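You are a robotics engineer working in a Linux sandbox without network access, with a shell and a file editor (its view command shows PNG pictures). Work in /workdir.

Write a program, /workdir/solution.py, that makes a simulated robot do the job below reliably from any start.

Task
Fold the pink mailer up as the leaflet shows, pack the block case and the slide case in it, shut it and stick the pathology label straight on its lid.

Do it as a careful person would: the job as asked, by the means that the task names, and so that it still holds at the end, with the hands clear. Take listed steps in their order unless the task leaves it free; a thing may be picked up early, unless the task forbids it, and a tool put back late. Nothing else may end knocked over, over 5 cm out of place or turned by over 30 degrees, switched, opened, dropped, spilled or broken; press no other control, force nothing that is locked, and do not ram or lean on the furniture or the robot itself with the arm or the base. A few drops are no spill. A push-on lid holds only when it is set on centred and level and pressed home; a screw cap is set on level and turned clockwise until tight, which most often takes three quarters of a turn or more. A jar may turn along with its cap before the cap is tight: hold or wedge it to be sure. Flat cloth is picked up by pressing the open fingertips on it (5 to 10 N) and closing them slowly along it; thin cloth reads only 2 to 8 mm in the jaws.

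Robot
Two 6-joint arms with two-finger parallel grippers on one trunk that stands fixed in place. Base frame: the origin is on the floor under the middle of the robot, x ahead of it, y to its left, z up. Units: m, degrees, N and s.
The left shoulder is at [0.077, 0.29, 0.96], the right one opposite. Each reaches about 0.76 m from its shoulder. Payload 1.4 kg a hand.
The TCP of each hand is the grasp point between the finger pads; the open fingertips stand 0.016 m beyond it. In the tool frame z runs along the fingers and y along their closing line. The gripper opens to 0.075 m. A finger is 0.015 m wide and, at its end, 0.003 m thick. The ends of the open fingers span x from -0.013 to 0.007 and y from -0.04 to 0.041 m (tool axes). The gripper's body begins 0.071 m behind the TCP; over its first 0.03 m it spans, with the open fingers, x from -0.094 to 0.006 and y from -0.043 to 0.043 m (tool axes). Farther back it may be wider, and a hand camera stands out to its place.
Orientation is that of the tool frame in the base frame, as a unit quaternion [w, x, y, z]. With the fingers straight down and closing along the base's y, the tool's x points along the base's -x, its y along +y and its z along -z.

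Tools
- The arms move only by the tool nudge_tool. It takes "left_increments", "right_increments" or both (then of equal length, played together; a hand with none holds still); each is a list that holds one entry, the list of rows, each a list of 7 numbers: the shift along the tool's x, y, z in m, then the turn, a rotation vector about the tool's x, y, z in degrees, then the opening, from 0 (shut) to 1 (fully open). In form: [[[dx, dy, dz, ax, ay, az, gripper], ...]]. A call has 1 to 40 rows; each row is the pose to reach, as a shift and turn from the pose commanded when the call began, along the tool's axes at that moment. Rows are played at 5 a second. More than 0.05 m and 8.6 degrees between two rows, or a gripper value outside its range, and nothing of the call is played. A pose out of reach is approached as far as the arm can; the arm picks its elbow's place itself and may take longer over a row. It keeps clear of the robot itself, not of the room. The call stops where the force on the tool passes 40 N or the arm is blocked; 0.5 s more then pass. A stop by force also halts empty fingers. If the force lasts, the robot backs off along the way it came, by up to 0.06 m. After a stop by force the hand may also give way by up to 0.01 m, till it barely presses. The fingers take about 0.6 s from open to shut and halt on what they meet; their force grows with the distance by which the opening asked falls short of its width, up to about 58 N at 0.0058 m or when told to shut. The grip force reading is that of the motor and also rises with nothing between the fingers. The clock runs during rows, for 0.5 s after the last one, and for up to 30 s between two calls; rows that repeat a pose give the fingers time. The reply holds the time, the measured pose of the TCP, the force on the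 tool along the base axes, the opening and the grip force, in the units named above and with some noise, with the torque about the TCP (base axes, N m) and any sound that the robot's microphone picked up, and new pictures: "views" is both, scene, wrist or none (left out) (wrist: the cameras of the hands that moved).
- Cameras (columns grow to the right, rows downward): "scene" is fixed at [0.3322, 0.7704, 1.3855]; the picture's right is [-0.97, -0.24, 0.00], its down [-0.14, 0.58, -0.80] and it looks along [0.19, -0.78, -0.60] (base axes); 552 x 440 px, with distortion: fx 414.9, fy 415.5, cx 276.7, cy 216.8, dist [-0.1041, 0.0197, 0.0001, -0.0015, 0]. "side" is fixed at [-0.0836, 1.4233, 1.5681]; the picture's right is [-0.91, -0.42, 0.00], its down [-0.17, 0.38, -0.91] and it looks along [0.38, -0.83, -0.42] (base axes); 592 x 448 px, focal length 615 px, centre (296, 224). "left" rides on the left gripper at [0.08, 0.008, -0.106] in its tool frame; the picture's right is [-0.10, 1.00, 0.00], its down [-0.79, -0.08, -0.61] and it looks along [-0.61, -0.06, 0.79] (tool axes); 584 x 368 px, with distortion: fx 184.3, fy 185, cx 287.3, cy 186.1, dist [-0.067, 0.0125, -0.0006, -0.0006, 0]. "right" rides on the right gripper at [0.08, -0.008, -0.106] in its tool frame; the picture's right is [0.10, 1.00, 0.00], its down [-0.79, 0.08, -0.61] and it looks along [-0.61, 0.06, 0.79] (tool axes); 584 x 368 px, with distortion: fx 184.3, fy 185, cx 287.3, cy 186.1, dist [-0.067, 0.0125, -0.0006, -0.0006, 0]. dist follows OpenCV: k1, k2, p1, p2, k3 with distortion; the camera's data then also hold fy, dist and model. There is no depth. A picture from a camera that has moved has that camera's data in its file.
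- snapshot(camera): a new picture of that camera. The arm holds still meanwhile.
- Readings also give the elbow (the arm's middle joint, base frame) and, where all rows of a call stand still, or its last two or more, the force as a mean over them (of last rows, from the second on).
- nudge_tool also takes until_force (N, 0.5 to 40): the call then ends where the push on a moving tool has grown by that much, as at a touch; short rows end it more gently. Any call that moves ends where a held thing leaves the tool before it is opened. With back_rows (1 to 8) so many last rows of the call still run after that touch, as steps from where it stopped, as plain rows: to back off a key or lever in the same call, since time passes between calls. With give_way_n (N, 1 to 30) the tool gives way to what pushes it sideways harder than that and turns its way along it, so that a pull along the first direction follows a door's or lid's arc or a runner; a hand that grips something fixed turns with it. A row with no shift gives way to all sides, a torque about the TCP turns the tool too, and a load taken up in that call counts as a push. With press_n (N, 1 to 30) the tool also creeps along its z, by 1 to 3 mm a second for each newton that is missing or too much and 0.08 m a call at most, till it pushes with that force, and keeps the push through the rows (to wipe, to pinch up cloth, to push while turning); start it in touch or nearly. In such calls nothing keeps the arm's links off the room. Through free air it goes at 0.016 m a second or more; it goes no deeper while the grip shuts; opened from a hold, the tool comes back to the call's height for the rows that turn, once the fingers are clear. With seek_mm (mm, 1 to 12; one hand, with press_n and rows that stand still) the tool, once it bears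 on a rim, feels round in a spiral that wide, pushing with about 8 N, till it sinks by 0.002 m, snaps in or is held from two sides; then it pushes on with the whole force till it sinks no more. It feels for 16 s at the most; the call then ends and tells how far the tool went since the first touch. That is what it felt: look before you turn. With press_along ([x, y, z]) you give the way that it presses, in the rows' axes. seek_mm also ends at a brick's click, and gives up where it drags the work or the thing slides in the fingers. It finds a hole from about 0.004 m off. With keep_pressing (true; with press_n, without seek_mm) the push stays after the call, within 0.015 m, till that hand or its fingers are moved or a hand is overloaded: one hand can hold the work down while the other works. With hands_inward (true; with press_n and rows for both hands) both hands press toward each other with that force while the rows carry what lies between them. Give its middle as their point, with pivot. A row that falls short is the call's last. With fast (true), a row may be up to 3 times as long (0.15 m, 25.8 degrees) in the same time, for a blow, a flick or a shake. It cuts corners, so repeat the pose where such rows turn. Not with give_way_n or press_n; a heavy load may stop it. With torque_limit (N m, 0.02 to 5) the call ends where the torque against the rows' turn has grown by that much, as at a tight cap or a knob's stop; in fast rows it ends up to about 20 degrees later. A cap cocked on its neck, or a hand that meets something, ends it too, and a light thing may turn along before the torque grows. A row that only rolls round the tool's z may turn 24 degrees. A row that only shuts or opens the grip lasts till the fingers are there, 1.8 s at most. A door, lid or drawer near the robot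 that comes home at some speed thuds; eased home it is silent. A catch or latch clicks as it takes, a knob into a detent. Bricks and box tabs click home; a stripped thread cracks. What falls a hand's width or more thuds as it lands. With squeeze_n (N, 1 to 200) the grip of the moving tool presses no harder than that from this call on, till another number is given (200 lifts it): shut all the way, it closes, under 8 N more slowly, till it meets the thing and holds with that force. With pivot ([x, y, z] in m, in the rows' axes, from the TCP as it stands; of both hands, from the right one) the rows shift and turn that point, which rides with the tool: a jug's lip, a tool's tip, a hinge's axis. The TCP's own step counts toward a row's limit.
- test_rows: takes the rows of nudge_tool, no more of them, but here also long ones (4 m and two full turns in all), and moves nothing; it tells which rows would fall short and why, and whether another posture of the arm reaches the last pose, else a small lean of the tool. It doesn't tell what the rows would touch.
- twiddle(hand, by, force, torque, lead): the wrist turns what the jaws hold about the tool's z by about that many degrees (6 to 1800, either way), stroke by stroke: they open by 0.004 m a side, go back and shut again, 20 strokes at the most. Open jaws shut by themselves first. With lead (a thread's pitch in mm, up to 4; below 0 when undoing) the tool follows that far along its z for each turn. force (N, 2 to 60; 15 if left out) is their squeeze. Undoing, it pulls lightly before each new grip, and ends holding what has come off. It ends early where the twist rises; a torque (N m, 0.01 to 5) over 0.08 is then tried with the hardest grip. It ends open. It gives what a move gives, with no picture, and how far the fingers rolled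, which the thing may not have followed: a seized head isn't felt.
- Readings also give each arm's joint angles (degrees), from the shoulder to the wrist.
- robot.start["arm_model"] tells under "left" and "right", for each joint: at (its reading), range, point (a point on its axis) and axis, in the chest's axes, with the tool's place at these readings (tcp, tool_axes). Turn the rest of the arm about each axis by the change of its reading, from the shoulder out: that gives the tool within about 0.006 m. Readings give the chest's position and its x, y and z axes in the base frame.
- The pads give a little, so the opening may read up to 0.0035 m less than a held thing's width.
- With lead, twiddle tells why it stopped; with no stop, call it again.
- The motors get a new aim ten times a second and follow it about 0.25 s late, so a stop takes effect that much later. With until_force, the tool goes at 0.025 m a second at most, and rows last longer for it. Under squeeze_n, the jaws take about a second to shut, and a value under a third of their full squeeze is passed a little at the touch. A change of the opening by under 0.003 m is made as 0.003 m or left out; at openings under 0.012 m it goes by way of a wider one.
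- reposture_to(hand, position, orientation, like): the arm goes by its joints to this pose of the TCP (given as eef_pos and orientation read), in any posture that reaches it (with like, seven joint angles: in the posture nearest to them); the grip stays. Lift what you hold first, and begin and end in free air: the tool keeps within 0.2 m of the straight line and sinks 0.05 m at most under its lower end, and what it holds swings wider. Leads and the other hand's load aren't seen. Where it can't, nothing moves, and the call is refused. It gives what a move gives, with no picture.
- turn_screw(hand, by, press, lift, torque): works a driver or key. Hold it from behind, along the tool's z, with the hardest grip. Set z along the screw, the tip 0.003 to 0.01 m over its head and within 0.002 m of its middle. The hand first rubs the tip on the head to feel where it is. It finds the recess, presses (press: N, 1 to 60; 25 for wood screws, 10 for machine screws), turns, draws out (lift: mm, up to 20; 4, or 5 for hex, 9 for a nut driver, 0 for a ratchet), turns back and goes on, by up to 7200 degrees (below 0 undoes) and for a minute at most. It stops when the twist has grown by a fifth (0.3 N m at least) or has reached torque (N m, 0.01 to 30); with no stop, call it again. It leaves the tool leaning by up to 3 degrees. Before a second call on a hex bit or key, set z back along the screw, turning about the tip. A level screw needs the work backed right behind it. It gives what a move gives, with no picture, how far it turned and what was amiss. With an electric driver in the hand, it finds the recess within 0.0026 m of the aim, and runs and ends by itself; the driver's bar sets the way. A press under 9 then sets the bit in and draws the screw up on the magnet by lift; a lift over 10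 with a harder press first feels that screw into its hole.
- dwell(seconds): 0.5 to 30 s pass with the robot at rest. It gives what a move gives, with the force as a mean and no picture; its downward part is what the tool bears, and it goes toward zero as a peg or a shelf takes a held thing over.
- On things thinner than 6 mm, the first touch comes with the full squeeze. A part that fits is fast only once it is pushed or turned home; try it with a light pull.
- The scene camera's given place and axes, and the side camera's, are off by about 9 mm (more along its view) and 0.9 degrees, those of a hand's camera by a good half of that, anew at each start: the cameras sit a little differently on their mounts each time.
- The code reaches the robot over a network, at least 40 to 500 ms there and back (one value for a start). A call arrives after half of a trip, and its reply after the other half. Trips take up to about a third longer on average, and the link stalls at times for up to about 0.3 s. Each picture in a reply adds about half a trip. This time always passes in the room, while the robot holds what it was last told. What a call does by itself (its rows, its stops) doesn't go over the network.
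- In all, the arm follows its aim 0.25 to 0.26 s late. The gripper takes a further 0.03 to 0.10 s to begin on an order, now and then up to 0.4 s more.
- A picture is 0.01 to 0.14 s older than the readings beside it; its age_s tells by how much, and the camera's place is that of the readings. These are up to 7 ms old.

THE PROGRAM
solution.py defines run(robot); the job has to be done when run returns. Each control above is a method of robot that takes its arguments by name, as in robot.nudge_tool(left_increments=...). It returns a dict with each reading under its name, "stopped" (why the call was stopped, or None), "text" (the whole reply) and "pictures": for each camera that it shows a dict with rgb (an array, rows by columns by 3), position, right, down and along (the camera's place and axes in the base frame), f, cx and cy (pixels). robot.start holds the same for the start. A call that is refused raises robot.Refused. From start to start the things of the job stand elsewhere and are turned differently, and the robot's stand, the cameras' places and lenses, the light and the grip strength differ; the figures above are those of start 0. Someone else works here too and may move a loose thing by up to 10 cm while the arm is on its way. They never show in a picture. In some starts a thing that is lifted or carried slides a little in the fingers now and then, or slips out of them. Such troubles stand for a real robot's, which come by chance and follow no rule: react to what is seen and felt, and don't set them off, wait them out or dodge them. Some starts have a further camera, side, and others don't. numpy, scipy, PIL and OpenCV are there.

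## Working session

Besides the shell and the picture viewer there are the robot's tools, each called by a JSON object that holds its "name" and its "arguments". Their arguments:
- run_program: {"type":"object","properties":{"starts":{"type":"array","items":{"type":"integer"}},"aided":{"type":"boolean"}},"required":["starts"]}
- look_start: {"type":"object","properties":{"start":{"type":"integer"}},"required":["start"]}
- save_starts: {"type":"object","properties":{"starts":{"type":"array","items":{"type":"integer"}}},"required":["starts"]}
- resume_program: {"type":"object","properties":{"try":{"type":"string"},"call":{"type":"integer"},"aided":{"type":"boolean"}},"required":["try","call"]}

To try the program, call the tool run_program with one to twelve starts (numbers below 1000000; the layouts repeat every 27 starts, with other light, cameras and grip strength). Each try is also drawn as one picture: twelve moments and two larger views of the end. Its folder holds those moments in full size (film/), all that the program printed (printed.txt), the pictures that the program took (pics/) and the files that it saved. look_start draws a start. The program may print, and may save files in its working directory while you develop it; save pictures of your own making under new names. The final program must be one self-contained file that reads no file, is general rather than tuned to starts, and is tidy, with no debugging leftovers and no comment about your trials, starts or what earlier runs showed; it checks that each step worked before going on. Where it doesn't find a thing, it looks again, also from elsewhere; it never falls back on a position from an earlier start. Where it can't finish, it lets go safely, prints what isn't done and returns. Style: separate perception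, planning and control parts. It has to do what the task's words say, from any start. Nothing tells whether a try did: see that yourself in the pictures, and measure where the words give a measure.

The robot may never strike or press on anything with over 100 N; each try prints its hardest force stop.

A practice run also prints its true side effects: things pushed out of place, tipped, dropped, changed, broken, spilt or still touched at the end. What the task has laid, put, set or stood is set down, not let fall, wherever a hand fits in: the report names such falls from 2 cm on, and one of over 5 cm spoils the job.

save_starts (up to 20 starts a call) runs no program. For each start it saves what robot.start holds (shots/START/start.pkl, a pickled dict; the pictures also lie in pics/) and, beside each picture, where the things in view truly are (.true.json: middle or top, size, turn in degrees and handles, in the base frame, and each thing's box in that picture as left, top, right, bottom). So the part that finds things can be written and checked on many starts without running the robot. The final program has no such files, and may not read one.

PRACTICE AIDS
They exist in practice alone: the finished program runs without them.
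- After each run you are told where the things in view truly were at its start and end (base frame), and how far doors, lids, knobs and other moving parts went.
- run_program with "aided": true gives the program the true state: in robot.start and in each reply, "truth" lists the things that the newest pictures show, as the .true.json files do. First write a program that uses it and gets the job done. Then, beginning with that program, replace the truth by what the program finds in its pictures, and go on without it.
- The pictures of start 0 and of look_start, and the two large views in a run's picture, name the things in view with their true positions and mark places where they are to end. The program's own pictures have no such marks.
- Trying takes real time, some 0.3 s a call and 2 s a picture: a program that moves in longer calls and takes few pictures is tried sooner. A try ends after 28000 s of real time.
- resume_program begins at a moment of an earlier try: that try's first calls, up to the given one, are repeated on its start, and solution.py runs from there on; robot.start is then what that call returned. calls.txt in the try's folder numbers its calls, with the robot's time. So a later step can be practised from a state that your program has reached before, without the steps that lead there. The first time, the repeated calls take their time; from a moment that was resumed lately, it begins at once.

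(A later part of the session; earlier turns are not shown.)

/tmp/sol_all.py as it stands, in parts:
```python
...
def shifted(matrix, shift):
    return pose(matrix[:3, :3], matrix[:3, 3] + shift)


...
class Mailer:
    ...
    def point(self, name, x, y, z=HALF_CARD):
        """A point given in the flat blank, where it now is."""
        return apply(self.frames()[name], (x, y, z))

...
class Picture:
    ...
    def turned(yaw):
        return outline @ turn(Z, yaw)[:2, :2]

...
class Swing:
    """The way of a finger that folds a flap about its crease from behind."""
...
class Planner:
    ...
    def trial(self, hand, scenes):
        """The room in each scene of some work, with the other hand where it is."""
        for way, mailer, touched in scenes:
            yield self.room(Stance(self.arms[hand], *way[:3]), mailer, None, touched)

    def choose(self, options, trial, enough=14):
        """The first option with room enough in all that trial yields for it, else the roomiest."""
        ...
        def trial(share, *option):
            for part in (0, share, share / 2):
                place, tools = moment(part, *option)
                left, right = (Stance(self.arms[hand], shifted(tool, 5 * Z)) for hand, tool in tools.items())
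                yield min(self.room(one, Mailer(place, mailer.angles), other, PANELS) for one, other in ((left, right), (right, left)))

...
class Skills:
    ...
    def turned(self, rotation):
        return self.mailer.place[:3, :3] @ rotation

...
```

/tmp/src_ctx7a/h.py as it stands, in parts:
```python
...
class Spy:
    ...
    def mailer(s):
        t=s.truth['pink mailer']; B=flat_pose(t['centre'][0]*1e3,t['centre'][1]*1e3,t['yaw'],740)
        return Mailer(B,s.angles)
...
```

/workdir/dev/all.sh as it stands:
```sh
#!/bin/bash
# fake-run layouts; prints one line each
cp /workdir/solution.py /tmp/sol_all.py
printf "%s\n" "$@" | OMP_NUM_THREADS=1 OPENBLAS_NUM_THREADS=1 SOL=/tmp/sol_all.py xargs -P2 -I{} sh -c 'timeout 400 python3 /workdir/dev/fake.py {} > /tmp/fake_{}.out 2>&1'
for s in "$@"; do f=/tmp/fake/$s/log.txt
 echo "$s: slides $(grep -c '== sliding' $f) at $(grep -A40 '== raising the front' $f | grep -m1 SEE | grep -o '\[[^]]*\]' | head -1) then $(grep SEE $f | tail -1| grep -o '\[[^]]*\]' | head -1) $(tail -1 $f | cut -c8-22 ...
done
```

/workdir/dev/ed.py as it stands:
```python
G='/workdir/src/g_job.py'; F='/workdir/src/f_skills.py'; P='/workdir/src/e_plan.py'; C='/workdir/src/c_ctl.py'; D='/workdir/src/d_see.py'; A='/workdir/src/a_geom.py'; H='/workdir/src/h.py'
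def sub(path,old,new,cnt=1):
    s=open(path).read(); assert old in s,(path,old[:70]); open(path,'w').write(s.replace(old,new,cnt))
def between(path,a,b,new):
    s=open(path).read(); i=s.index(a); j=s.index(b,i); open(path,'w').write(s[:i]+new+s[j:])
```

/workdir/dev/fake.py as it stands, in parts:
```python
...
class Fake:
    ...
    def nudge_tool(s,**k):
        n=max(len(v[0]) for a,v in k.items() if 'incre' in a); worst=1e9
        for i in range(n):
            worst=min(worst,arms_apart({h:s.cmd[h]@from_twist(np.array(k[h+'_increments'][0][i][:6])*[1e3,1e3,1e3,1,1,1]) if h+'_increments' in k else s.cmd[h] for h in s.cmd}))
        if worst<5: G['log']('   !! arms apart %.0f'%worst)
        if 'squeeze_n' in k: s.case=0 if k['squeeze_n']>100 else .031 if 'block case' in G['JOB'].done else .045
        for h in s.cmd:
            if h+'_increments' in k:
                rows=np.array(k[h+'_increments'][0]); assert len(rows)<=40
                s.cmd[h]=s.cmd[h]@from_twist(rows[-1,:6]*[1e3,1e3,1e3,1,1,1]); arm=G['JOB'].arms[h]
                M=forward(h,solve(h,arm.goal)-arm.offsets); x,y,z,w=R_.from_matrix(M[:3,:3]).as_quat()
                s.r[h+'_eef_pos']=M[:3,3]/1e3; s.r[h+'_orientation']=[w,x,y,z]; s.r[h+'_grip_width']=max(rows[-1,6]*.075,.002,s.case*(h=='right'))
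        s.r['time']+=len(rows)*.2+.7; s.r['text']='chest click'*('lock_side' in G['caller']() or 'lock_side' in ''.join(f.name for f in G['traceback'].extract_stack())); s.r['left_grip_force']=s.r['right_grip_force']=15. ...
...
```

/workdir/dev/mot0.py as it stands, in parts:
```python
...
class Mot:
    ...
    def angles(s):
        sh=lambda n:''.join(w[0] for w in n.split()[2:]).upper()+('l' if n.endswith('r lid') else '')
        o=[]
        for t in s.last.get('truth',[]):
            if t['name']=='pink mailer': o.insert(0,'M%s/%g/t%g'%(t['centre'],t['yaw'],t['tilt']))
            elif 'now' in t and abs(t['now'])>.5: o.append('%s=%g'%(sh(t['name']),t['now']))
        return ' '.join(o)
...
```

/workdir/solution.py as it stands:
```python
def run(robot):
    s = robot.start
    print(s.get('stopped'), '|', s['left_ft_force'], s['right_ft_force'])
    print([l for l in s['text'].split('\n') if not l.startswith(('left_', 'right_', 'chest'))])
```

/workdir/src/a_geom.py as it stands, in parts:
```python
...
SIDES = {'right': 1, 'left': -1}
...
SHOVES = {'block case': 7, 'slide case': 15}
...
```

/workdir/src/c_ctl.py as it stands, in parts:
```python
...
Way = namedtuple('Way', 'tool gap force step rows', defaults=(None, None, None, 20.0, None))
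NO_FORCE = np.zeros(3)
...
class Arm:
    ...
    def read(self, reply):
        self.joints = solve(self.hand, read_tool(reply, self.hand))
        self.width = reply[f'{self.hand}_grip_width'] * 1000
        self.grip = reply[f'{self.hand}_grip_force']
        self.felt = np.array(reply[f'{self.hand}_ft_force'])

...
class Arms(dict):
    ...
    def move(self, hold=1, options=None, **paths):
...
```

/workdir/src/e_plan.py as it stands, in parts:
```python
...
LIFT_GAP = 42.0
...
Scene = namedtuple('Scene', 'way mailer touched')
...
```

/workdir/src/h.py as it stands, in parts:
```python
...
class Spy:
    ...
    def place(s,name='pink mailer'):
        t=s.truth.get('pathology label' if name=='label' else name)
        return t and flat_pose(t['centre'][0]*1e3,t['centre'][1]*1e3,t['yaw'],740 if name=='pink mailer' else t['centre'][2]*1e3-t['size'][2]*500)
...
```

```bash
cd /workdir; cat src/c_ctl.py; for l in 57 262 272 421; do sed -n "$((l-3)),$((l+3))p" src/g_job.py; echo ----; done
```

```text
# ----------------------------------------------------------------------------------------------
# Control
# ----------------------------------------------------------------------------------------------

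# A place on a path: the tool's true pose, the gap of the jaws, the force that the tips are to
# exert, and the mm per row or the number of rows in which to get there. None keeps what was.
Way = namedtuple('Way', 'tool gap force step rows', defaults=(None, None, None, 20.0, None))
NO_FORCE = np.zeros(3)


def read_tool(reply, hand):
    w, x, y, z = reply[f'{hand}_orientation']
    return pose(Rotation.from_quat([x, y, z, w]).as_matrix(), np.multiply(reply[f'{hand}_eef_pos'], 1000))


class Arm:
    """One arm's readings, its last orders and what is known of its errors."""

    def __init__(self, hand, reply):
        self.hand = hand
        self.offsets = np.zeros(6)
        self.read(reply)
        self.restart(read_tool(reply, hand))
        self.gap, self.adrift = self.width, False

    def read(self, reply):
        self.joints = solve(self.hand, read_tool(reply, self.hand))
        self.width = reply[f'{self.hand}_grip_width'] * 1000
        self.grip = reply[f'{self.hand}_grip_force']
        self.felt = np.array(reply[f'{self.hand}_ft_force'])

    def restart(self, command):
        self.command, self.goal, self.force, self.lead = command, self.tool, NO_FORCE, np.zeros(6)

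    def correct(self, offsets):
        """Take on a better estimate of how the joints stand off their readings."""
        self.offsets = offsets
        self.goal = self.tool

    @property
    def tool(self):
        return forward(self.hand, self.joints + self.offsets)

    @property
    def lag(self):
        """Where the fingertips stand from where they are meant to be."""
        return apply(self.tool, TIP) - apply(self.goal, TIP)

    @property
    def slack(self):
        """Whether the hand rests without any force where it is meant to press hard."""
        return (np.linalg.norm(self.force) > 20 and np.linalg.norm(self.felt) < 7
                and 2 * np.linalg.norm(self.lag) < apart(forward(self.hand, self.joints), self.command)[0])

    def expand(self, ways):
        """One (tool, gap, force) for each row."""
        rows, (tool, gap, force) = [], (self.goal, self.gap, self.force)
        for way in ways:
            end = [old if new is None else new for old, new in zip((tool, gap, force), way)]
            distance, angle = apart(tool, end[0])
            count = way.rows or max(1, int(np.ceil(max(distance / way.step, angle / 7))))
            for share in np.arange(1, count + 1) / count:
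                rows.append((blend(tool, end[0], share), gap + (end[1] - gap) * share,
                             force + (end[2] - force) * share))
            tool, gap, force = end
        return rows

    def commands(self, rows):
        """The poses to order so that the soft, sticking joints follow the rows."""
        if self.force.any():
            joints, lead = solve(self.hand, self.goal) - self.offsets, self.lead
        else:
            joints = self.joints
            lead = np.clip(solve(self.hand, self.command) - joints, -JOINT_PLAY, JOINT_PLAY)
        commands = []
        for tool, gap, force in rows:
            if joint_room(self.hand, tool) < -6:
                raise Failure(f'a pose is out of the {self.hand} arm\'s reach')
            true = solve(self.hand, tool)
            lead = np.clip(lead + 10 * (true - self.offsets - joints), -JOINT_PLAY, JOINT_PLAY)
            joints = true - self.offsets
            aim = joints + lead
            if force.any():
                aim = aim + yielding(self.hand, true, force)
            commands.append((forward(self.hand, np.clip(aim, *(JOINT_RANGE + (0.5, -0.5)).T)), gap))
        (self.goal, self.gap, self.force), self.lead = rows[-1], lead
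        return commands


class Arms(dict):
    """Moves both arms along paths."""

    def __init__(self, robot):
        super().__init__({hand: Arm(hand, robot.start) for hand in HANDS})
        self.robot = robot
        self.clicks = 0

    def take(self, reply):
        for hand, arm in self.items():
            arm.read(reply)
            if reply['stopped']:
                arm.command, arm.adrift = read_tool(reply, hand), True
        return self.listen(reply)

    def listen(self, reply):
        self.clicks += 'click' in reply['text']
        return reply

    def snapshot(self, hand):
        return self.listen(self.robot.snapshot(camera=hand))['pictures'][hand]

    def move(self, hold=1, options=None, **paths):
        plans = {hand: self[hand].expand(ways) for hand, ways in paths.items()}
        count = max(map(len, plans.values())) + hold
        plans = {hand: self[hand].commands(rows + rows[-1:] * (count - len(rows)))
                 for hand, rows in plans.items()}
        self.send([dict(zip(plans, row)) for row in zip(*plans.values())], options or {})
        if any(arm.slack for arm in self.values()):
            for hand, arm in self.items():
                arm.restart(forward(hand, arm.joints))
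                arm.adrift = True
            raise Failure('the arms have gone slack')

    def jaws(self, hand, gap, rows=2, **options):
        """Open or shut the jaws and leave the arm as it is."""
        self[hand].gap = gap
        self.send([{hand: (self[hand].command, gap)}] * rows, options)

    def orders(self):
        return {hand: (arm.command, arm.gap) for hand, arm in self.items()}

    def send(self, rows, options):
        """Play rows to their end. A stop makes both arms go slack, so an idle one is then ordered anew."""
        idle = {hand: order for hand, order in self.orders().items() if hand not in rows[0]}
        try:
            for _ in range(len(rows) // 30 + 8):
                rows = self.shortened(rows)
                played, stopped = self.play(rows[:40], options)
                rows = [{**idle, **row} if stopped else row for row in rows[played:]]
                if not rows:
                    return
            raise Failure('a move was stopped again and again')
        except Failure:
            for hand, arm in self.items():
                if hand in idle:
                    self.nudge(self.shortened([idle, idle]), {})
                else:
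                    arm.restart(arm.command)
            raise

    def shortened(self, rows):
        """The rows, split where a step would be too long."""
        parted, last = [], {hand: self[hand].command for hand in rows[0]}
        for row in rows:
            lengths = [apart(last[hand], row[hand][0]) for hand in row]
            parts = int(max(max(distance / 48, angle / 8.4) for distance, angle in lengths)) + 1
            parted += [{hand: (blend(last[hand], tool, (part + 1) / parts), gap) for hand, (tool, gap) in row.items()}
                       for part in range(parts)]
            last = {hand: row[hand][0] for hand in row}
        return parted

    def nudge(self, rows, options):
        increments = {f'{hand}_increments': [[
            [*map(float, to_twist(inverse(self[hand].command) @ tool) / (1000, 1000, 1000, 1, 1, 1)),
             float(np.clip(gap / STROKE, 0, 1))] for tool, gap in (row[hand] for row in rows)]] for hand in rows[0]}
        for hand in rows[0]:
            self[hand].command = rows[-1][hand][0]
        return self.take(self.robot.nudge_tool(**increments, **options))

    def play(self, rows, options):
        """Make one call. Returns how many rows are done with, and whether it was stopped.

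        Card that slips off a finger stops a call, and a row that falls short ends it."""
        before = {hand: (self[hand].command, None) for hand in rows[0]}
        reply = self.nudge(rows, options)
        if reply['stopped']:
            slipped = re.search(r'row (\d+).*held thing left', reply['stopped'])
            if not slipped:
                raise Failure(f'a move was {reply["stopped"]}')
            return int(slipped[1]) - 1, True
        misses = re.findall(r'(left|right) hand out of reach.*?row (\d+).*?short by ([\d.]+) m', reply['text'])
        if not misses:
            return len(rows), False
        last, lacks = int(misses[0][1]), {hand: 1000 * float(metres) for hand, _, metres in misses}
        for hand, (tool, _) in rows[last - 1].items():
            start = [before, *rows][last - 1][hand][0]
            self[hand].command = blend(tool, start, min(1, lacks.get(hand, 0) / (apart(tool, start)[0] + 1e-3)))
            self[hand].adrift = True
        if max(lacks.values()) > 12:
            raise Failure('a move fell short')
        return last, False

    def realign(self, hand):
        """After a row fell short, the pose that the robot holds is known only roughly. It lies midway
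        between where the sticking joints come to rest from one side and from the other."""
        arm, rests = self[hand], []
        joints = solve(hand, arm.command)
        for side in (1, -1):
            self.send([{hand: (forward(hand, joints + side * off), arm.gap)} for off in (3, 3, 2.2, 1.5, 1, 0.5, 0, 0)], {})
            rests.append(arm.joints)
        arm.command, arm.adrift = forward(hand, np.mean(rests, 0)), False

    def settle(self, *hands, within=2.5):
        """Repeat the goal until the readings agree with it."""
        for _ in range(2):
            off = [hand for hand in hands if np.linalg.norm(self[hand].lag) > within]
            if not off:
                break
            self.move(**{hand: [Way()] for hand in off})

    def wait(self, seconds):
        orders = self.orders()
        if self.take(self.robot.dwell(seconds=seconds))['stopped']:
            self.send([orders] * 5 * int(seconds), {})


        sign, name, (flip, angle) = SIDES[hand], f'{hand} {wall} ear', (1, 56) if wall == 'back' else (-1, 44)
        leans = [(*lean, 0) for lean in LIFT_LEANS] if wall == 'front' else OTHER_BITES[self.tries[name] % 3] + CORNER_BITES
        rotations = [turn(Z, -sign * swivel) @ aim(back, -sign * tilt) for back, tilt, swivel in leans]
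        swings = [Swing(self.mailer, name, (128.3 * sign, 76 * flip), rotation, LIFT_GAP, (-25 * sign, 40 * flip)) for rotation in rotations]
        swing = self.hold_floor(OTHER[hand], 28, {swing: swing.catching(6, angle) for swing in swings})
        self.rise(hand, self.catch(hand, swing, 6.4 + self.harder(name), angle), 22)
        self.look(hand, {name: 18})
----
        self.mailer = self.mailer.folded(creases)
        tools = [(self.mailer.place @ reaching(aim(back, -sign * inward, spin), (80.5 * sign, -5, RIM)),)
                 for back, inward, spin in product((10, 20), (10, 20), (90 * sign, 0))]
        tool, = self.planner.choose(tools, lambda tool: self.planner.trial(hand, [Scene(Way(tool, 0.0, -16 * Z), self.mailer, (*creases,))]))
        self.travel(hand, shifted(tool, 20 * Z), 0.0, then=[Way(tool, step=6), Way(force=-16 * Z, rows=5), Way(rows=2)])
        self.let_up(hand)

----
        Without a click, the wall counts as locked only if it stays shut by itself again and again."""
        creases, clicks, stayed = [f'{hand} {part}' for part in ('outer', 'top', 'inner')], self.arms.clicks, 0
        for _ in range(9):
            if self.mailer.point(creases[2], 215 * SIDES[hand], 0)[2] - self.mailer.place[2, 3] < 18 and self.mailer.angles[creases[0]] < 45:
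                self.start_side(hand)
                continue
            stayed = stayed + 1 if sum(self.mailer.angles[name] for name in creases) > 255 else 0
----
            raise
        finally:
            self.arms.jaws(hand, width + 12, 3, squeeze_n=200)
            self.arms.move(hold=0, **{hand: [Way(force=NO_FORCE, rows=1), Way(shifted(arm.goal, self.turned((0, -12 - SHOVES[name], 85))), step=14)]})
        if self.is_packed(hand, name):
            self.done.add(name)

----
```

```bash
cd /workdir; cat src/g_job.py
```

```text
# ----------------------------------------------------------------------------------------------
# The job
# ----------------------------------------------------------------------------------------------

# How often a step of some kind may be tried, where that is not six times.
MOST_TRIES = {'sliding': 14, 'bending': 10, 'folding': 8, 'making': 4, 'packing': 9}


class Job(Skills):
    def __init__(self, robot):
        super().__init__(robot)
        self.done = set()
        self.tries = Counter()

    def is_placed(self, shift, swing):
        place, target = place_of(self.mailer), working_place(self.table, self.mailer)
        room, best = working_room(self.table, self.mailer, [place, target])
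        return np.linalg.norm((place - target)[:2]) < shift and abs(wrap(place[2] - SQUARE)) < swing and room >= min(0, best - 6)

    def slide(self, force=4.0):
        """Drag the blank toward its working place under the shut fingers of both hands."""
        for hand, arm in self.arms.items():
            if arm.force.any():
                self.let_up(hand)
        start = self.mailer.place
        stop = next_stop(self.table, self.mailer, working_place(self.table, self.mailer))
        end, rows = self.planner.stroke(self.table, self.mailer, stop)
        self.make_way('left', rows[0]['left'])
        for hand, tool in rows[0].items():
            self.travel(hand, shifted(tool, 25 * Z), 0.0)
        if not self.glance() or max(apart(start, self.mailer.place)) > 12:
            return self.look('left')
        self.arms.move(**{hand: [Way(tool, step=7), Way(force=-force * Z, rows=2)] for hand, tool in rows[0].items()})
        for hand in HANDS:
            self.eyes.note_touch(hand)
        self.arms.move(**{hand: [Way(after[hand], force=force * (0.6 * unit((after[hand] - before[hand])[:3, 3]) - Z), rows=1)
                                 for before, after in zip(rows, rows[1:])] for hand in HANDS})
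        self.arms.move(**{hand: [Way(arm.tool, force=-force * Z, rows=1), Way(force=NO_FORCE, rows=2),
                                 Way(shifted(arm.tool, 45 * Z))] for hand, arm in self.arms.items()})
        self.mailer = Mailer(end, self.mailer.angles)
        if not self.glance():
            self.look('left')

    def harder(self, flap):
        """By how many newtons to push harder on the edge of a flap, if that has slipped from the finger before."""
        self.tries[flap] += 1
        return 1.2 * min(self.tries[flap] - 1, 2)

    def holding_spot(self, hand):
        return apply(inverse(self.mailer.place) @ self.arms[hand].goal, TIP)[:2]

    def start_ear(self, hand, wall):
        """Bend a flat ear up from the table, far enough for a finger to get behind it later."""
        sign, name, (flip, angle) = SIDES[hand], f'{hand} {wall} ear', (1, 56) if wall == 'back' else (-1, 44)
        leans = [(*lean, 0) for lean in LIFT_LEANS] if wall == 'front' else OTHER_BITES[self.tries[name] % 3] + CORNER_BITES
        rotations = [turn(Z, -sign * swivel) @ aim(back, -sign * tilt) for back, tilt, swivel in leans]
        swings = [Swing(self.mailer, name, (128.3 * sign, 76 * flip), rotation, LIFT_GAP, (-25 * sign, 40 * flip)) for rotation in rotations]
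        swing = self.hold_floor(OTHER[hand], 28, {swing: swing.catching(6, angle) for swing in swings})
        self.rise(hand, self.catch(hand, swing, 6.4 + self.harder(name), angle), 22)
        self.look(hand, {name: 18})

    def start_front(self, hand='left'):
        """Get a finger under the front wall where its bent ear leaves a gap, and bend the wall up."""
        sign, ear = SIDES[hand], f'{hand} front ear'
        spot = np.interp(self.mailer.angles[ear], (20, 45, 80), (102, 91, 84)) * sign, -111.5
        swing = partial(Swing, name='front', spot=spot, rotation=aim(15, 0, 90 * sign), gap=70.0)
        self.hold_floor(OTHER[hand], 28, {None: swing(self.mailer, anchor=(60 * sign, 22)).catching(6, 62, ear)})
        anchor = self.holding_spot(OTHER[hand]) + (85 * sign, 0)
        self.rise(hand, self.catch(hand, swing(self.mailer, anchor=anchor), 5.5, 62), 30)
        self.look(hand, {'front': 25, ear: self.mailer.angles[ear] + 8})

    def push_front(self, angle, seconds, hand='left'):
        sign = SIDES[hand]
        swings = [Swing(self.mailer, 'front', (60 * sign, -114.5), aim(back, -10 * sign, 90 * sign)) for back in (15, 5)]
        self.push_over(hand, swings, partial(self.hold_floor, OTHER[hand], 28), 15, angle, seconds)

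    def front_ear_scene(self, hand, wall, angle, lean, spin, gap=0.0, slant=0):
        sign, name = SIDES[hand], f'{hand} front ear'
        mailer = self.mailer.folded({'front': wall, name: angle})
        way = self.pinch_way(mailer, name, ((109 + slant / 3) * sign, slant / 5 - 99),
                             aim(lean, 0, sign * (spin - 90)) @ turn(Y, -slant))
        return Scene(way._replace(gap=gap), mailer, (name, 'front'))

    def straighten_ear(self, hand):
        """Pinch a bent front ear and bend it back, or it would jam on the side wall's blank."""
        wall, ear = self.mailer.angles['front'], self.mailer.angles[f'{hand} front ear']
        scene = partial(self.front_ear_scene, hand)
        lean, flip = self.hold_floor(OTHER[hand], 28, {
            (lean, flip): [scene(wall, ear, lean, ear + flip, 36), scene(88, -26, 2, flip - 26)]
            for lean, flip in product(np.clip(90 - wall, 0, (30, 22)), (180, 0))})
        around = scene(wall, ear, lean, ear + flip, 36).way
        self.travel(hand, backed_off(around.tool, 35), around.gap, then=[
            around, scene(90 - lean, ear, lean, ear + flip, 10).way._replace(rows=4), Way(gap=0.0, rows=1), Way(rows=1)])
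        self.check_pinch(hand)
        bent = scene(88, -26, 2, flip - 26).way
        self.arms.move(**{hand: [scene(88, ear / 2, 2, ear / 2 + flip).way._replace(force=self.turned(3 * Y)),
                                 bent._replace(force=self.turned(2 * Y))]})
        self.rise(hand, [Way(shifted(bent.tool, self.turned(-15 * Y)), 45.0, NO_FORCE, rows=3)], 40)
        self.look(hand, {'front': max(wall, 48), f'{hand} front ear': -3})

    def set_front_ear(self, hand):
        """Pinch an ear of the standing front wall and turn it in, far enough for it to stay square."""
        start, wall = self.mailer.angles[f'{hand} front ear'], np.clip(self.mailer.angles['front'], 78, 90)

        def scene(slant, angle, spin=None, gap=0.0):
            leaning = np.interp(gap, (0, 17), (86 - slant / 3, wall))
            return self.front_ear_scene(hand, leaning, angle, 4 + slant / 3, spin or angle, gap, slant)

        slant, spin = self.hold_floor(OTHER[hand], 16, {
            (slant, spin): [scene(slant, 162), scene(slant, start, spin, 36), scene(slant, 90), scene(slant, 130)]
            for slant, spin in product((0, 10, 20), np.maximum(start, (30, 45)))}, enough=7 - self.planner.caution)
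        inward = self.turned(SIDES[hand] * (start - spin) / 45 * X)
        around = Way(shifted(scene(slant, start, spin, 40).way.tool, self.turned(6 * sin(spin - start) * Y)), 40.0, step=8)
        self.travel(hand, backed_off(around.tool, 35), around.gap, then=[
            around, *(scene(slant, start + share * (spin - start), spin, 17 * (1 - share)).way._replace(force=share * inward, rows=2)
                      for share in (0, 0.5, 1)), Way(rows=1)])
        self.check_pinch(hand)
        self.arms.move(**{hand: [scene(slant, angle).way for angle in np.linspace(spin, 162, 10)[1:]]})
        self.arms.wait(5)
        ways = [scene(slant, angle).way for angle in np.linspace(162, 92, 6)[1:]]
        self.rise(hand, [*ways, Way(gap=22.0, rows=1), Way(rows=1)], 35)
        self.look(hand, {f'{hand} front ear': 94})

    def set_back_ear(self, hand):
        """Fold an ear of the lying back wall over, far enough for it to stay square."""
        sign = SIDES[hand]
        swings = [Swing(self.mailer, f'{hand} back ear', (128.3 * sign, 80), aim(back, -sign * inward, sign * spin))
                  for back, inward, spin in ((15, 15, 0), (15, 25, 0), (30, 25, 45), (35, 30, 90))]
        self.push_over(hand, swings, partial(self.hold_floor, OTHER[hand], 20), 13, 166, 3)

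    def square_front(self, hand):
        """Push the front wall upright: while it leans out, its ears stand too high for a side wall to lock over them."""
        sign = SIDES[hand]
        swings = [(Swing(self.mailer, 'front', (50 * sign, -114.5), aim(back, -inward * sign, spin * sign)),)
                  for spin, inward, back in product((90, 45), (10, 25), (15, 5))]
        swing, = self.planner.choose(swings, lambda swing: self.planner.trial(
            hand, [swing.scene(swing.rolling(angle, 14, load=0.5), angle) for angle in (93, 58)]), enough=10)
        outside = Way(swing.rolling(58, 14).tool, 0.0, NO_FORCE, 10)
        self.travel(hand, backed_off(outside.tool, 35), 0.0, then=[outside, swing.rolling(93, 14, load=0.5), Way(rows=2)])
        self.rise(hand, [outside])

    def raise_back(self, hand='left'):
        """Pinch a back ear and turn the back wall up by it, as far as the wrist allows.

        Returns whether the wall stands; the hand then keeps hold of it."""
        sign, name = SIDES[hand], f'{hand} back ear'
        start, ear = self.mailer.angles['back'], self.mailer.angles[name]

        def scene(wall, lean, gap=0.0):
            swung = np.interp(wall, (start, start + 30), (ear, 76)) if start > 15 else ear
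            mailer = self.mailer.folded({'back': wall, name: swung})
            rotation = turn(X, wall) @ aim(lean - start, sign * (swung - 90))
            force = -np.interp(wall, (0, 50, 85), (3, 7, 11)) * Z
            way = self.pinch_way(mailer, name, (113 * sign, 91), rotation, NO_FORCE if gap else force)
            return Scene(way._replace(gap=gap), mailer, (name,))

        if not self.arms[OTHER[hand]].force.any() or start < 15:
            works = {None: [scene(86, start - 30)]}
            if self.mailer.angles[f'{OTHER[hand]} outer'] > 14:
                self.hold_wall(OTHER[hand], works)
            else:
                self.hold_down(OTHER[hand], [(-102 * sign, 10)], 24, works, (15, 25))
                self.square_front(hand)
        lean, end = self.planner.choose(
            [(lean, min(86, start + 64 - lean)) for lean in (-14, -8, -3, 2, 8, 14, 20, *np.arange(28, start - 22, 8))],
            lambda lean, end: (room + min(room, 5) * (end >= 86) for room in
                               self.planner.trial(hand, (scene(start, lean, 34), scene(end, lean)))), enough=11 + 5 * (start > 15))
        around, arm, away = scene(start, lean, 34).way, self.arms[hand], self.turned((0, -30, 40))
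        if apart(arm.goal, around.tool)[0] < 25:
            self.arms.move(**{hand: [around]})
        else:
            self.travel(hand, shifted(around.tool, away), around.gap, then=[around])
        self.arms.settle(hand)
        self.arms.move(**{hand: [Way(gap=0.0, rows=1), Way(rows=1)]})
        if arm.width > THINNEST and apart(arm.tool, arm.goal)[0] < 10:
            with suppress(Failure):
                self.arms.move(**{hand: [scene(wall, lean).way for wall in np.linspace(start, end, 9)]})
        if not arm.force.any() or arm.width < THINNEST:
            self.let_go(hand, around.gap, away)
            self.look(hand, {'back': start, name: ear})
            return False
        if end < 86:
            self.arms.wait(3)
            self.arms.move(**{hand: [*(scene(wall, lean).way for wall in np.linspace(end, rest_angle(end), 4)),
                                     Way(force=NO_FORCE, rows=1), Way(gap=around.gap, rows=1), Way(rows=1)]})
        self.mailer = scene(end if end >= 86 else rest_angle(end), lean).mailer
        return end >= 86

    def start_side(self, hand):
        """Bend a side wall up from the table while the other hand holds the box."""
        sign, holder = SIDES[hand], self.holding_spot(OTHER[hand])
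        swings = [(Swing(self.mailer, f'{hand} outer', (215 * sign, -10), aim(back, -sign * tilt), LIFT_GAP, holder),)
                  for back, tilt in LIFT_LEANS]
        swing, = self.planner.choose(swings, lambda swing: self.planner.trial(hand, swing.catching(5, 54, f'{hand} inner')))
        self.rise(hand, self.catch(hand, swing, 4.5 + 0.8 * self.harder(swing.name), 54))
        self.look(hand, {swing.name: 18, f'{hand} top': 3})

    def roll_over(self, hand):
        """Raise a side wall and roll its inner half down over the ears, between the two fingers.

        Returns whether it went all the way."""
        sign, arm = SIDES[hand], self.arms[hand]
        outer, top, inner = (f'{hand} {part}' for part in ('outer', 'top', 'inner'))
        start, bent = min(self.mailer.angles[outer], 90), min(self.mailer.angles[top] + self.mailer.angles[inner], 140)

        def scene(wall, over, lean, load=1.0):
            mailer = self.mailer.folded({outer: wall, top: over / 2, inner: over / 2})
            frames, early, straddling = mailer.frames(), wall + over < 75, over > 64
            tilt = np.interp(over, (45, 65, 85, 105, 125), (15, 25, 20, 10, 0))
            gap = np.interp(over, (65, 85, 105, 125, 145, 162, 178), (64, 60, 53, 43, 31, 20, 10))
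            gap = gap if straddling else np.interp(wall + over, (45, 125), (10, 62))
            rotation = aim(lean * np.interp(wall, (30, 80), (0.3, 1)), -sign * (tilt + 0.8 * (90 - wall) * straddling))
            point = apply(frames[inner], (sign * (215 if early else 198), -6, -1.25))
            tool = reaching(self.turned(rotation), point, np.array([7, sign * (gap / 2 + 1.25), -1 if early else 16]))
            push = frames[outer][:3, 2] * (wall - start) / 50 if straddling and wall < 90 else frames[inner][:3, 2]
            force = load * crease_moment(top) / (48 if straddling or wall >= 90 else 115) * push
            return Scene(Way(tool, gap, force, 8), mailer, (outer, top, inner, f'{hand} front ear', f'{hand} back ear'))

        path = [(start, bent)] + [(wall, max(bent, over)) for wall, over in ((32, 16), (45, 22), (62, 28), (78, 36), (90, 45))
                                  if wall > min(start + 5, 89)]
        rolling = [(90, over) for over in (65, 85, 105, 125, 145, 162, 178) if over > bent]

        def behind(lean, back):
            way, mailer, touched = scene(start, bent, lean)
            tool = backed_off(shifted(way.tool, self.turned((sign * (6 if 64 < bent < 140 else 13), 0, 0))), back)
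            return Scene(Way(tool, way.gap, NO_FORCE, 10), mailer, touched)

        lean, = self.planner.choose([(30,), (26,), (36,), (20,), (42,)], lambda lean: self.planner.trial(
            hand, [*(scene(*point, lean) for point in (path + rolling)[::-1]), behind(lean, 35)]), enough=8)
        self.travel(hand, *behind(lean, 35).way[:2], then=[behind(lean, 0).way, scene(start, bent, lean, 0.3).way])
        for part in (path[1:], rolling[:-4], rolling[-4:-2], rolling[-2:]):
            self.arms.move(**{hand: [Way(), *(scene(*point, lean).way for point in part)]})
< truncated lines 233-460 >
...: rest})

    def set_wing(self, hand):
        """Fold a wing of the lid so far that it stays leaning inward, where it will bear the tuck flap."""
        sign = SIDES[hand]
        if self.arms[hand].force.any():
            self.let_go(hand, 26, 45 * Z)
        swings = [Swing(self.mailer, f'{hand} wing', (126.5 * sign, 178), turn(Z, sign * heading) @ aim(pitch, 0, spin * sign), sway=8)
                  for heading, pitch, spin in product((50, 40), (60, 50, 70), (90, 0))]
        self.push_over(hand, swings, partial(self.hold_wall, OTHER[hand]), 20, 170, 4, load=0.7, beyond=7)

    def lid_scene(self, rotation, lid, tuck, distance, gap, force):
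        """One fingertip on the tuck flap, so far from its crease, or else the other one on the lid."""
        mailer = self.mailer.folded({'lid': lid, 'tuck': tuck})
        point = mailer.point('tuck' if distance > 0 else 'lid', 0, 214 + distance, 0)
        tool = reaching(self.turned(rotation), point, np.array([7, -np.sign(distance * rotation[1, 1]) * gap / 2, 19]))
        return Scene(Way(tool, gap, self.turned(force), 7), mailer, ('tuck', 'lid', 'front'))

    def tuck_in(self, hand, rotation, fork=42.0):
        """Fold the tuck flap against the wings with the front fingertip, push the open jaws over the
        wedge that flap and lid then make, and lead the flap in behind the front wall."""
        arm, start, rest = self.arms[hand], self.mailer.angles['lid'], self.mailer.angles['tuck']

        def folding(tuck, distance, load):
            load = min(load, np.interp(tuck - rest, (4, 12, 22, 33), (1, 2.5, 4, 4.7)))
            lid = max(start, 0) + np.interp(load, (1, 2.5, 4, 4.7), (4, 8, 11, 13.5)) if load else start
            force = turn(X, lid + min(tuck / 2 - 45, 6)) @ (0, 0, -load)
            distance -= 4 * (rest > 65 and tuck < 100)
            return self.lid_scene(rotation, lid, tuck, distance, np.interp(tuck, (85, 105), (66, 48)), force).way

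        def leading(lid):
            pitch = max(lid - 40, 0)
            depth = fork * cos(lid - pitch) / sin(115) - 2.5
            return self.lid_scene(turn(X, pitch) @ rotation, lid, 115, depth, fork, turn(X, lid) @ (0, -2, -7)).way

        if start > 38:
            raise Failure('the lid is too far down for the tuck flap to pass the front wall')
        first, wedged = folding(rest, 43, 0), max(start, 0) + 16
        seen = self.approach(hand, shifted(first.tool, self.turned((0, 8, 22))), first.gap)
        behind = (seen.point('tuck', 0, 260) - self.mailer.point('tuck', 0, 260)) @ self.turned(Y)
        self.mailer = Mailer(shifted(self.mailer.place, self.turned(np.clip(behind, -8, 8) * Y)), self.mailer.angles)
        path = [folding(rest, 43, 0)] + [folding(max(rest + 4, tuck), distance, load) for tuck, distance, load in (
            (52, 45, 1), (60, 47, 2.5), (70, 48, 4), (81, 48, 4.2), (92, 47, 4.2), (104, 45, 4.7), (115, 44, 4.7))]
        for ways, lid, tuck in ((path[:6], wedged - 6, 90), ([*path[6:], leading(wedged), leading(wedged + 6)], wedged + 6, 115)):
            self.follow(hand, ways)
            self.look(OTHER[hand], {'lid': lid, 'tuck': tuck})
            if self.mailer.angles['tuck'] < tuck - 20:
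                raise Failure('the tuck flap has slipped from the finger')
        lagging = (leading(68) for _ in range(3) if arm.lag[2] > 5)
        self.follow(hand, chain(map(leading, np.linspace(wedged + 13, 68, 6)), lagging), Z)
        self.mailer = Mailer(shifted(self.mailer.place, arm.lag * (1, 1, 0)), self.mailer.angles)

    def shut_lid(self, hand):
        """Tuck the flap in and press the lid home with the rear fingertip."""
        sign, arm, start = SIDES[hand], self.arms[hand], self.mailer.angles['lid']

        def pressing(rotation, lid, pitch, gap, force):
            return self.lid_scene(turn(X, pitch) @ rotation, lid, 95, -38, gap, -force * Z)

        self.withdraw()
        rotation, = self.planner.choose([(aim(0, -sign * inward, 90 * sign),) for inward in (25, 35, 15, 45)], lambda rotation: (
            self.planner.trial(hand, [self.lid_scene(rotation, start, 25, 60, 66, NO_FORCE), pressing(rotation, 68, 28, 42, 7)])))
        presses = [(75, 5, 66, 4), (83, 8, 68, 5), (90, 10, 68, 8), (90, 10, 68, 15)]
        if start > 59 and self.mailer.angles['tuck'] > 80:
            first = pressing(rotation, start, 5, 66, 0).way
            self.travel(hand, shifted(first.tool, 25 * Z), first.gap, then=[first])
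        else:
            self.tuck_in(hand, rotation)
            presses = [(69, 16, 43, 4), (71, 4, 50, 4), *presses]
        for point in presses:
            self.arms.move(**{hand: [pressing(rotation, *point).way]})
            if apply(arm.tool, TIP)[2] < self.mailer.place[2, 3] + RIM - 18:
                raise Failure('the finger has slipped off the lid')
            if arm.lag[2] > 14:
                raise Failure('the lid does not go down')
        self.arms.wait(8)
        if apply(arm.tool, TIP)[2] < self.mailer.place[2, 3] + RIM - 3.5:
            self.done.add('lid pressed')
        self.let_up(hand)
        self.rise(hand, [], 40)
        self.look(hand, {'lid': 91, 'tuck': 89})

    def take_label(self, hand='right'):
        """Pinch the label's overhanging end and peel it off the feeder."""
        hold = reaching(aim(60, 0, 90), (0, 13 - SIZES['label'][1] / 2, 0))
        label = self.hover('label', lambda place: place @ shifted(backed_off(hold, 45), 20 * Z), 30.0)
        self.planner.obstacles.pop('label', None)
        around = label @ shifted(hold, (0, -2, -4))
        self.arms.move(**{hand: [Way(backed_off(around, 35), step=10), Way(around, step=8)]})
        self.arms.settle(hand)
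        self.arms.move(**{hand: [Way(label @ hold, rows=2)]})
        self.arms.jaws(hand, 0.0, 3)
        self.arms.move(**{hand: [Way(label @ shifted(hold, (0, -back, up)), step=6)
                                 for back, up in ((2, 12), (12, 30), (35, 55), (50, 80))]})
        if fit_thing(self.eyes.take(hand), 'label', label).support < CLEARLY + 0.1:
            self.done.add('label taken')

    def on_lid(self, rotation, y, z=0, with_point=TIP):
        """The pose that brings a point of the tool over the middle line of the label's place."""
        return self.mailer.place @ reaching(rotation, np.r_[PLACES['label'], RIM] + (0, y, z), with_point)

    def presser(self, hand, beside):
        """A way to hold the fingers that press on the label."""
        def trial(rotation):
            yield self.planner.room(Stance(self.arms[hand], self.on_lid(rotation, 12), 0.0, -6 * Z), self.mailer, beside, ('lid',))

        return self.planner.choose([(aim(back, inward, -spin),) for back, inward, spin in
                                    product((0, -12, 12), (35, 45, 25), (0, 45, 90))], trial)[0]

    def lay_label(self, hand='right'):
        """Set the label's far end on the lid, roll the rest down, and let go while the other hand presses it."""
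        other, pitch, free, half = OTHER[hand], 55, 76, SIZES['label'][1] / 2
        droop = 90 - pitch + 6

        def held(slope, gap=0.0):
            reach, rotation = free * np.interp(slope, (0, droop), (0.985, 1)), aim(pitch, 0, 90)
            return self.on_lid(rotation, half - reach * cos(slope), reach * sin(slope), TIP - np.sign(rotation[2, 1]) * gap / 2 * Y)

        self.park(other)
        self.travel(hand, shifted(held(droop), 55 * Z), 0.0)
        if not self.glance():
            self.look(other)
        self.travel(hand, shifted(held(droop), 55 * Z), 0.0, then=[Way(shifted(held(droop), 22 * Z), step=8)])
        self.arms.settle(hand)
        hanging = shifted(self.on_lid(turn(X, -droop), half, 0, half * Y), self.arms[hand].tool[:3, 3] - held(droop)[:3, 3])
        seen = self.find_label(other, hanging, 8) if self.tries['laying the label on the lid'] < 3 else hanging
        wanted, found = (flat_pose(*apply(place, half * Y)[:2], yaw_of(place), 0) for place in (hanging, seen))
        # The grip tells the label's pose better than one picture does, unless the label has slid.
        miss = to_twist(inverse(wanted) @ found)
        trust = np.interp(abs(miss) / (2, 2, 2, 1, 1, 1), (4, 9), (0.2, 0.9))
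        correction = wanted @ inverse(wanted @ from_twist(trust * miss))
        rotation = self.presser(other, Stance(self.arms[hand], held(3)))
        self.arms.move(**{hand: [Way(shifted(correction @ held(droop), 10 * Z), step=6)]})
        self.arms.settle(hand)
        self.done.add('label laid')
        self.arms.move(**{hand: [Way(correction @ held(slope), step=4) for slope in (droop, droop - 8, 25, 18, 12, 7, 3)]})
        self.travel(other, self.on_lid(rotation, 22, 25), 0.0, then=[Way(self.on_lid(rotation, 22), step=7), Way(force=-6 * Z, rows=2)])
        self.arms.move(**{hand: [Way(correction @ held(3, 12), 12.0, rows=3)] + [
            Way(shifted(correction @ held(3, 12), self.turned(shift)), step=step)
            for shift, step in (((0, -20, 0), 4), ((0, -40, 20), 6), ((90, -40, 40), 20))]})
        self.let_up(other)

    def press_label(self, hand='left'):
        """Dab the label down from end to end, and see how it lies."""
        self.park(OTHER[hand])
        rotation = self.presser(hand, None)
        self.approach(hand, self.on_lid(rotation, 34, 30), 0.0)
        for y in (34, 17, 0, -17, -34):
            self.arms.move(**{hand: [Way(self.on_lid(rotation, y, 16)), Way(self.on_lid(rotation, y), step=6), Way(force=-6 * Z, rows=2),
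                                     Way(rows=2), Way(force=NO_FORCE, rows=1), Way(self.on_lid(rotation, y, 22))]})
        self.look(hand)
        wanted = self.on_lid(np.eye(3), 0, 0, np.zeros(3))
        offset, slant = apart(self.find_label(hand, wanted, 1), wanted)
        self.done.add('label pressed')
        if offset > 15 or slant > 7:
            print(f'The label lies {offset:.0f} mm and {slant:.0f} degrees off its place.')

    def find_label(self, hand, place, tilt):
        """The label's pose near an expected one."""
        tools = [viewpoint(facing(hand, *view), place[:3, 3], distance) for distance, view in product((240, 290), LABEL_VIEWS)]
        for _ in self.visit(hand, tools, ousting=False):
            seen = fit_label(self.eyes.take(hand), place, tilt)
            if seen.support > CLEARLY:
                return seen.place
        raise Failure('the label is not where it should be')

    def steps(self):
        """The steps that are still needed, in order: what each does, how, and the creases that it moves."""
        angles, done = self.mailer.angles, self.done
        if 'right side' not in done:
            if angles['back'] < 10 and not self.is_placed(*((16, 5) if angles['left front ear'] < 9 > angles['front'] else (24, 7))):
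                yield 'sliding the blank into place', self.slide, []
            if len(self.eyes.series) < 2:
                yield 'studying the blank', self.study, []
            for name in SIZES:
                if name not in self.things:
                    yield f'finding the {name}', partial(self.spot, name), []
            if angles['front'] < 70:
                if angles['front'] < 16:
                    if angles['left front ear'] < 9:
                        yield 'bending a front ear up', partial(self.start_ear, 'left', 'front'), ['left front ear']
                    yield 'bending the front wall up', self.start_front, ['front']
                for hand in HANDS:
                    if angles[f'{hand} front ear'] > 6:
                        if angles['front'] < 36:
                            yield 'raising the front wall', partial(self.push_front, 92, 1), ['front']
                        yield f'straightening the {hand} front ear', partial(self.straighten_ear, hand), ['front', f'{hand} front ear']
                yield 'folding the front wall', partial(self.push_front, 150, 6), ['front']
            for hand in HANDS:
                front, back = f'{hand} front ear', f'{hand} back ear'
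                if angles[front] < 78:
                    yield f'folding the {front}', partial(self.set_front_ear, hand), [front]
                if angles[back] < 10:
                    yield f'bending the {back} up', partial(self.start_ear, hand, 'back'), [back]
                if angles[back] < 72:
                    yield f'folding the {back}', partial(self.set_back_ear, hand), [back]
            yield 'making the back and right walls', self.close_right, ['back', 'right outer', 'right top', 'right inner']
        if 'left side' not in done:
            yield 'making the left wall', self.close_left, ['left outer', 'left top', 'left inner']
        if angles['lid'] < 12 and not self.is_placed(*((35, 10) if angles['tuck'] < 30 else (55, 16))):
            yield 'sliding the box into place', self.shift_box, []
        for name in CASES:
            if name not in done:
                yield f'packing the {name}', partial(self.pack, name), []
        if angles['lid'] < 84:
            if angles['tuck'] < 30:
                yield 'folding the tuck flap', self.start_tuck, ['tuck']
            for hand in SIDES:
                wing = f'{hand} wing'
                if angles[wing] < (95 if angles['tuck'] < 62 and self.tries[f'folding the {wing}'] < 2 else 84):
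                    yield f'folding the {wing}', partial(self.set_wing, hand), [wing]
        if angles['lid'] < 84 or 'lid pressed' not in done:
            yield 'shutting the lid', partial(self.shut_lid, HANDS[self.tries['shutting the lid'] % 2]), ['lid', 'tuck']
        for result, name, action in (('label taken', 'peeling the label off', self.take_label),
                                     ('label laid', 'laying the label on the lid', self.lay_label),
                                     ('label pressed', 'pressing the label down', self.press_label)):
            if result not in done:
                yield name, action, []

    def attempt(self, action, creases):
        """Do a step; if it goes wrong, let go and see how things stand."""
        try:
            for hand, arm in self.arms.items():
                if arm.adrift and not arm.force.any():
                    self.park(hand)
            action()
            self.planner.caution = 0
        except Failure:
            self.planner.caution += 7
            self.withdraw()
            self.look('left', {name: self.mailer.angles[name] for name in creases})

    def work(self):
        self.survey()
        while step := next(self.steps(), None):
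            name, action, creases = step
            self.tries[name] += 1
            if self.tries[name] > MOST_TRIES.get(name.split()[0], 6):
                raise Failure(f'{name} did not work')
            self.attempt(action, creases)


def run(robot):
    job = Job(robot)
    try:
        job.work()
    except (Failure, robot.Refused) as failure:
        left = [name for name, _, _ in job.steps()] if job.table else ['everything']
        print(f'Stopped: {failure}. Not done: {", ".join(left)}.')
    job.withdraw()
```

```bash
cd /workdir; cat > /tmp/e.py <<'EOF'
exec(open('dev/ed.py').read())
sub(G,"""        swings = [Swing(self.mailer, name, (128.3 * sign, 76 * flip), rotation, LIFT_GAP, (-25 * sign, 40 * flip)) for rotation in rotations]
""","""        swings = [Swing(self.mailer, name, (128.3 * sign, 76 * flip), rotation, LIFT_GAP, (-25 * sign, 40 * flip))
                  for rotation in rotations]
""")
sub(G,"""        tool, = self.planner.choose(tools, lambda tool: self.planner.trial(hand, [Scene(Way(tool, 0.0, -16 * Z), self.mailer, (*creases,))]))
""","""        tool, = self.planner.choose(tools, lambda tool: self.planner.trial(
            hand, [Scene(Way(tool, 0.0, -16 * Z), self.mailer, (*creases,))]))
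""")
sub(G,"""            if self.mailer.point(creases[2], 215 * SIDES[hand], 0)[2] - self.mailer.place[2, 3] < 18 and self.mailer.angles[creases[0]] < 45:
""","""            edge_height = self.mailer.point(creases[2], 215 * SIDES[hand], 0)[2] - self.mailer.place[2, 3]
            if edge_height < 18 and self.mailer.angles[creases[0]] < 45:
""")
sub(G,"""            self.arms.move(hold=0, **{hand: [Way(force=NO_FORCE, rows=1), Way(shifted(arm.goal, self.turned((0, -12 - SHOVES[name], 85))), step=14)]})
""","""            clear = shifted(arm.goal, self.turned((0, -12 - SHOVES[name], 85)))
            self.arms.move(hold=0, **{hand: [Way(force=NO_FORCE, rows=1), Way(clear, step=14)]})
""")
EOF
python3 /tmp/e.py; cat dev/replay.py | head -60; ls runs | tail -30; ls runs/093_start172 | head -20
```

```text
exec(open('/workdir/dev/lib.py').read())
def replay(run,s):
    job=Job(_R(pickle.load(open(f'/workdir/shots/{s}/start.pkl','rb'))))
    def data(n):
        f=glob.glob(f'/workdir/runs/{run}_start{s}/pics/{n:03d}_*.png')[0]; d=json.load(open(f[:-3]+'json')); d['rgb']=cv2.imread(f)[...,::-1].copy(); return f.split('_')[-1][:-4],d
    def pic(n):
        h,d=data(n); job.arms[h].joints=solve(h,camera_pose(d)@inverse(job.eyes[h].given)); return Picture(job.eyes[h],d,job.arms)
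    return job,pic
089_start130
089_start131
089_start132
089_start133
089_start136
089_start137
089_start142
089_start144
089_start151
089_start161
089_start171
090_start117
091_start117
092_start117
093_start172
093_start173
093_start174
093_start175
093_start176
093_start177
093_start178
093_start179
093_start180
093_start181
093_start182
093_start183
095_start173
095_start175
096_start173
097_start173
calls.txt
film
film.png
pics
printed.txt
solution.py
```

```bash
cd /workdir; python3 - <<'EOF'
s=open('dev/fake.py').read()
if '_ft_force' not in s:
    s=s.replace("s.r[h+'_eef_pos']=M[:3,3]/1e3;","s.r[h+'_ft_force']=list(-arm.force); s.r[h+'_eef_pos']=M[:3,3]/1e3;")
    open('dev/fake.py','w').write(s)
EOF
./mk dev/m0.py; time dev/all.sh 3 2 7 1 26 9
```

```text
3: slides 2 at [413.0 185.0 -90.0] then [410.0 55.0 -90.0] call 317 850s N   0!
2: slides 2 at [413.0 200.0 -90.0] then [410.0 70.0 -90.0] call 314 836s N   0!
7: slides 2 at [413.0 165.0 -90.0] then [410.0 50.0 -90.0] call 317 836s N   0!
1: slides 2 at [433.0 45.0 -90.0] then [433.0 45.0 -90.0] call 319 842s N   0!
26: slides 4 at [443.0 60.0 -90.0] then [445.0 20.0 -90.0] call 329 864s N   0!
9: slides 4 at [443.0 110.0 -90.0] then [440.0 20.0 -90.0] call 329 870s N   0!
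real	1m4.924s
user	2m1.707s
sys	0m1.247s
```

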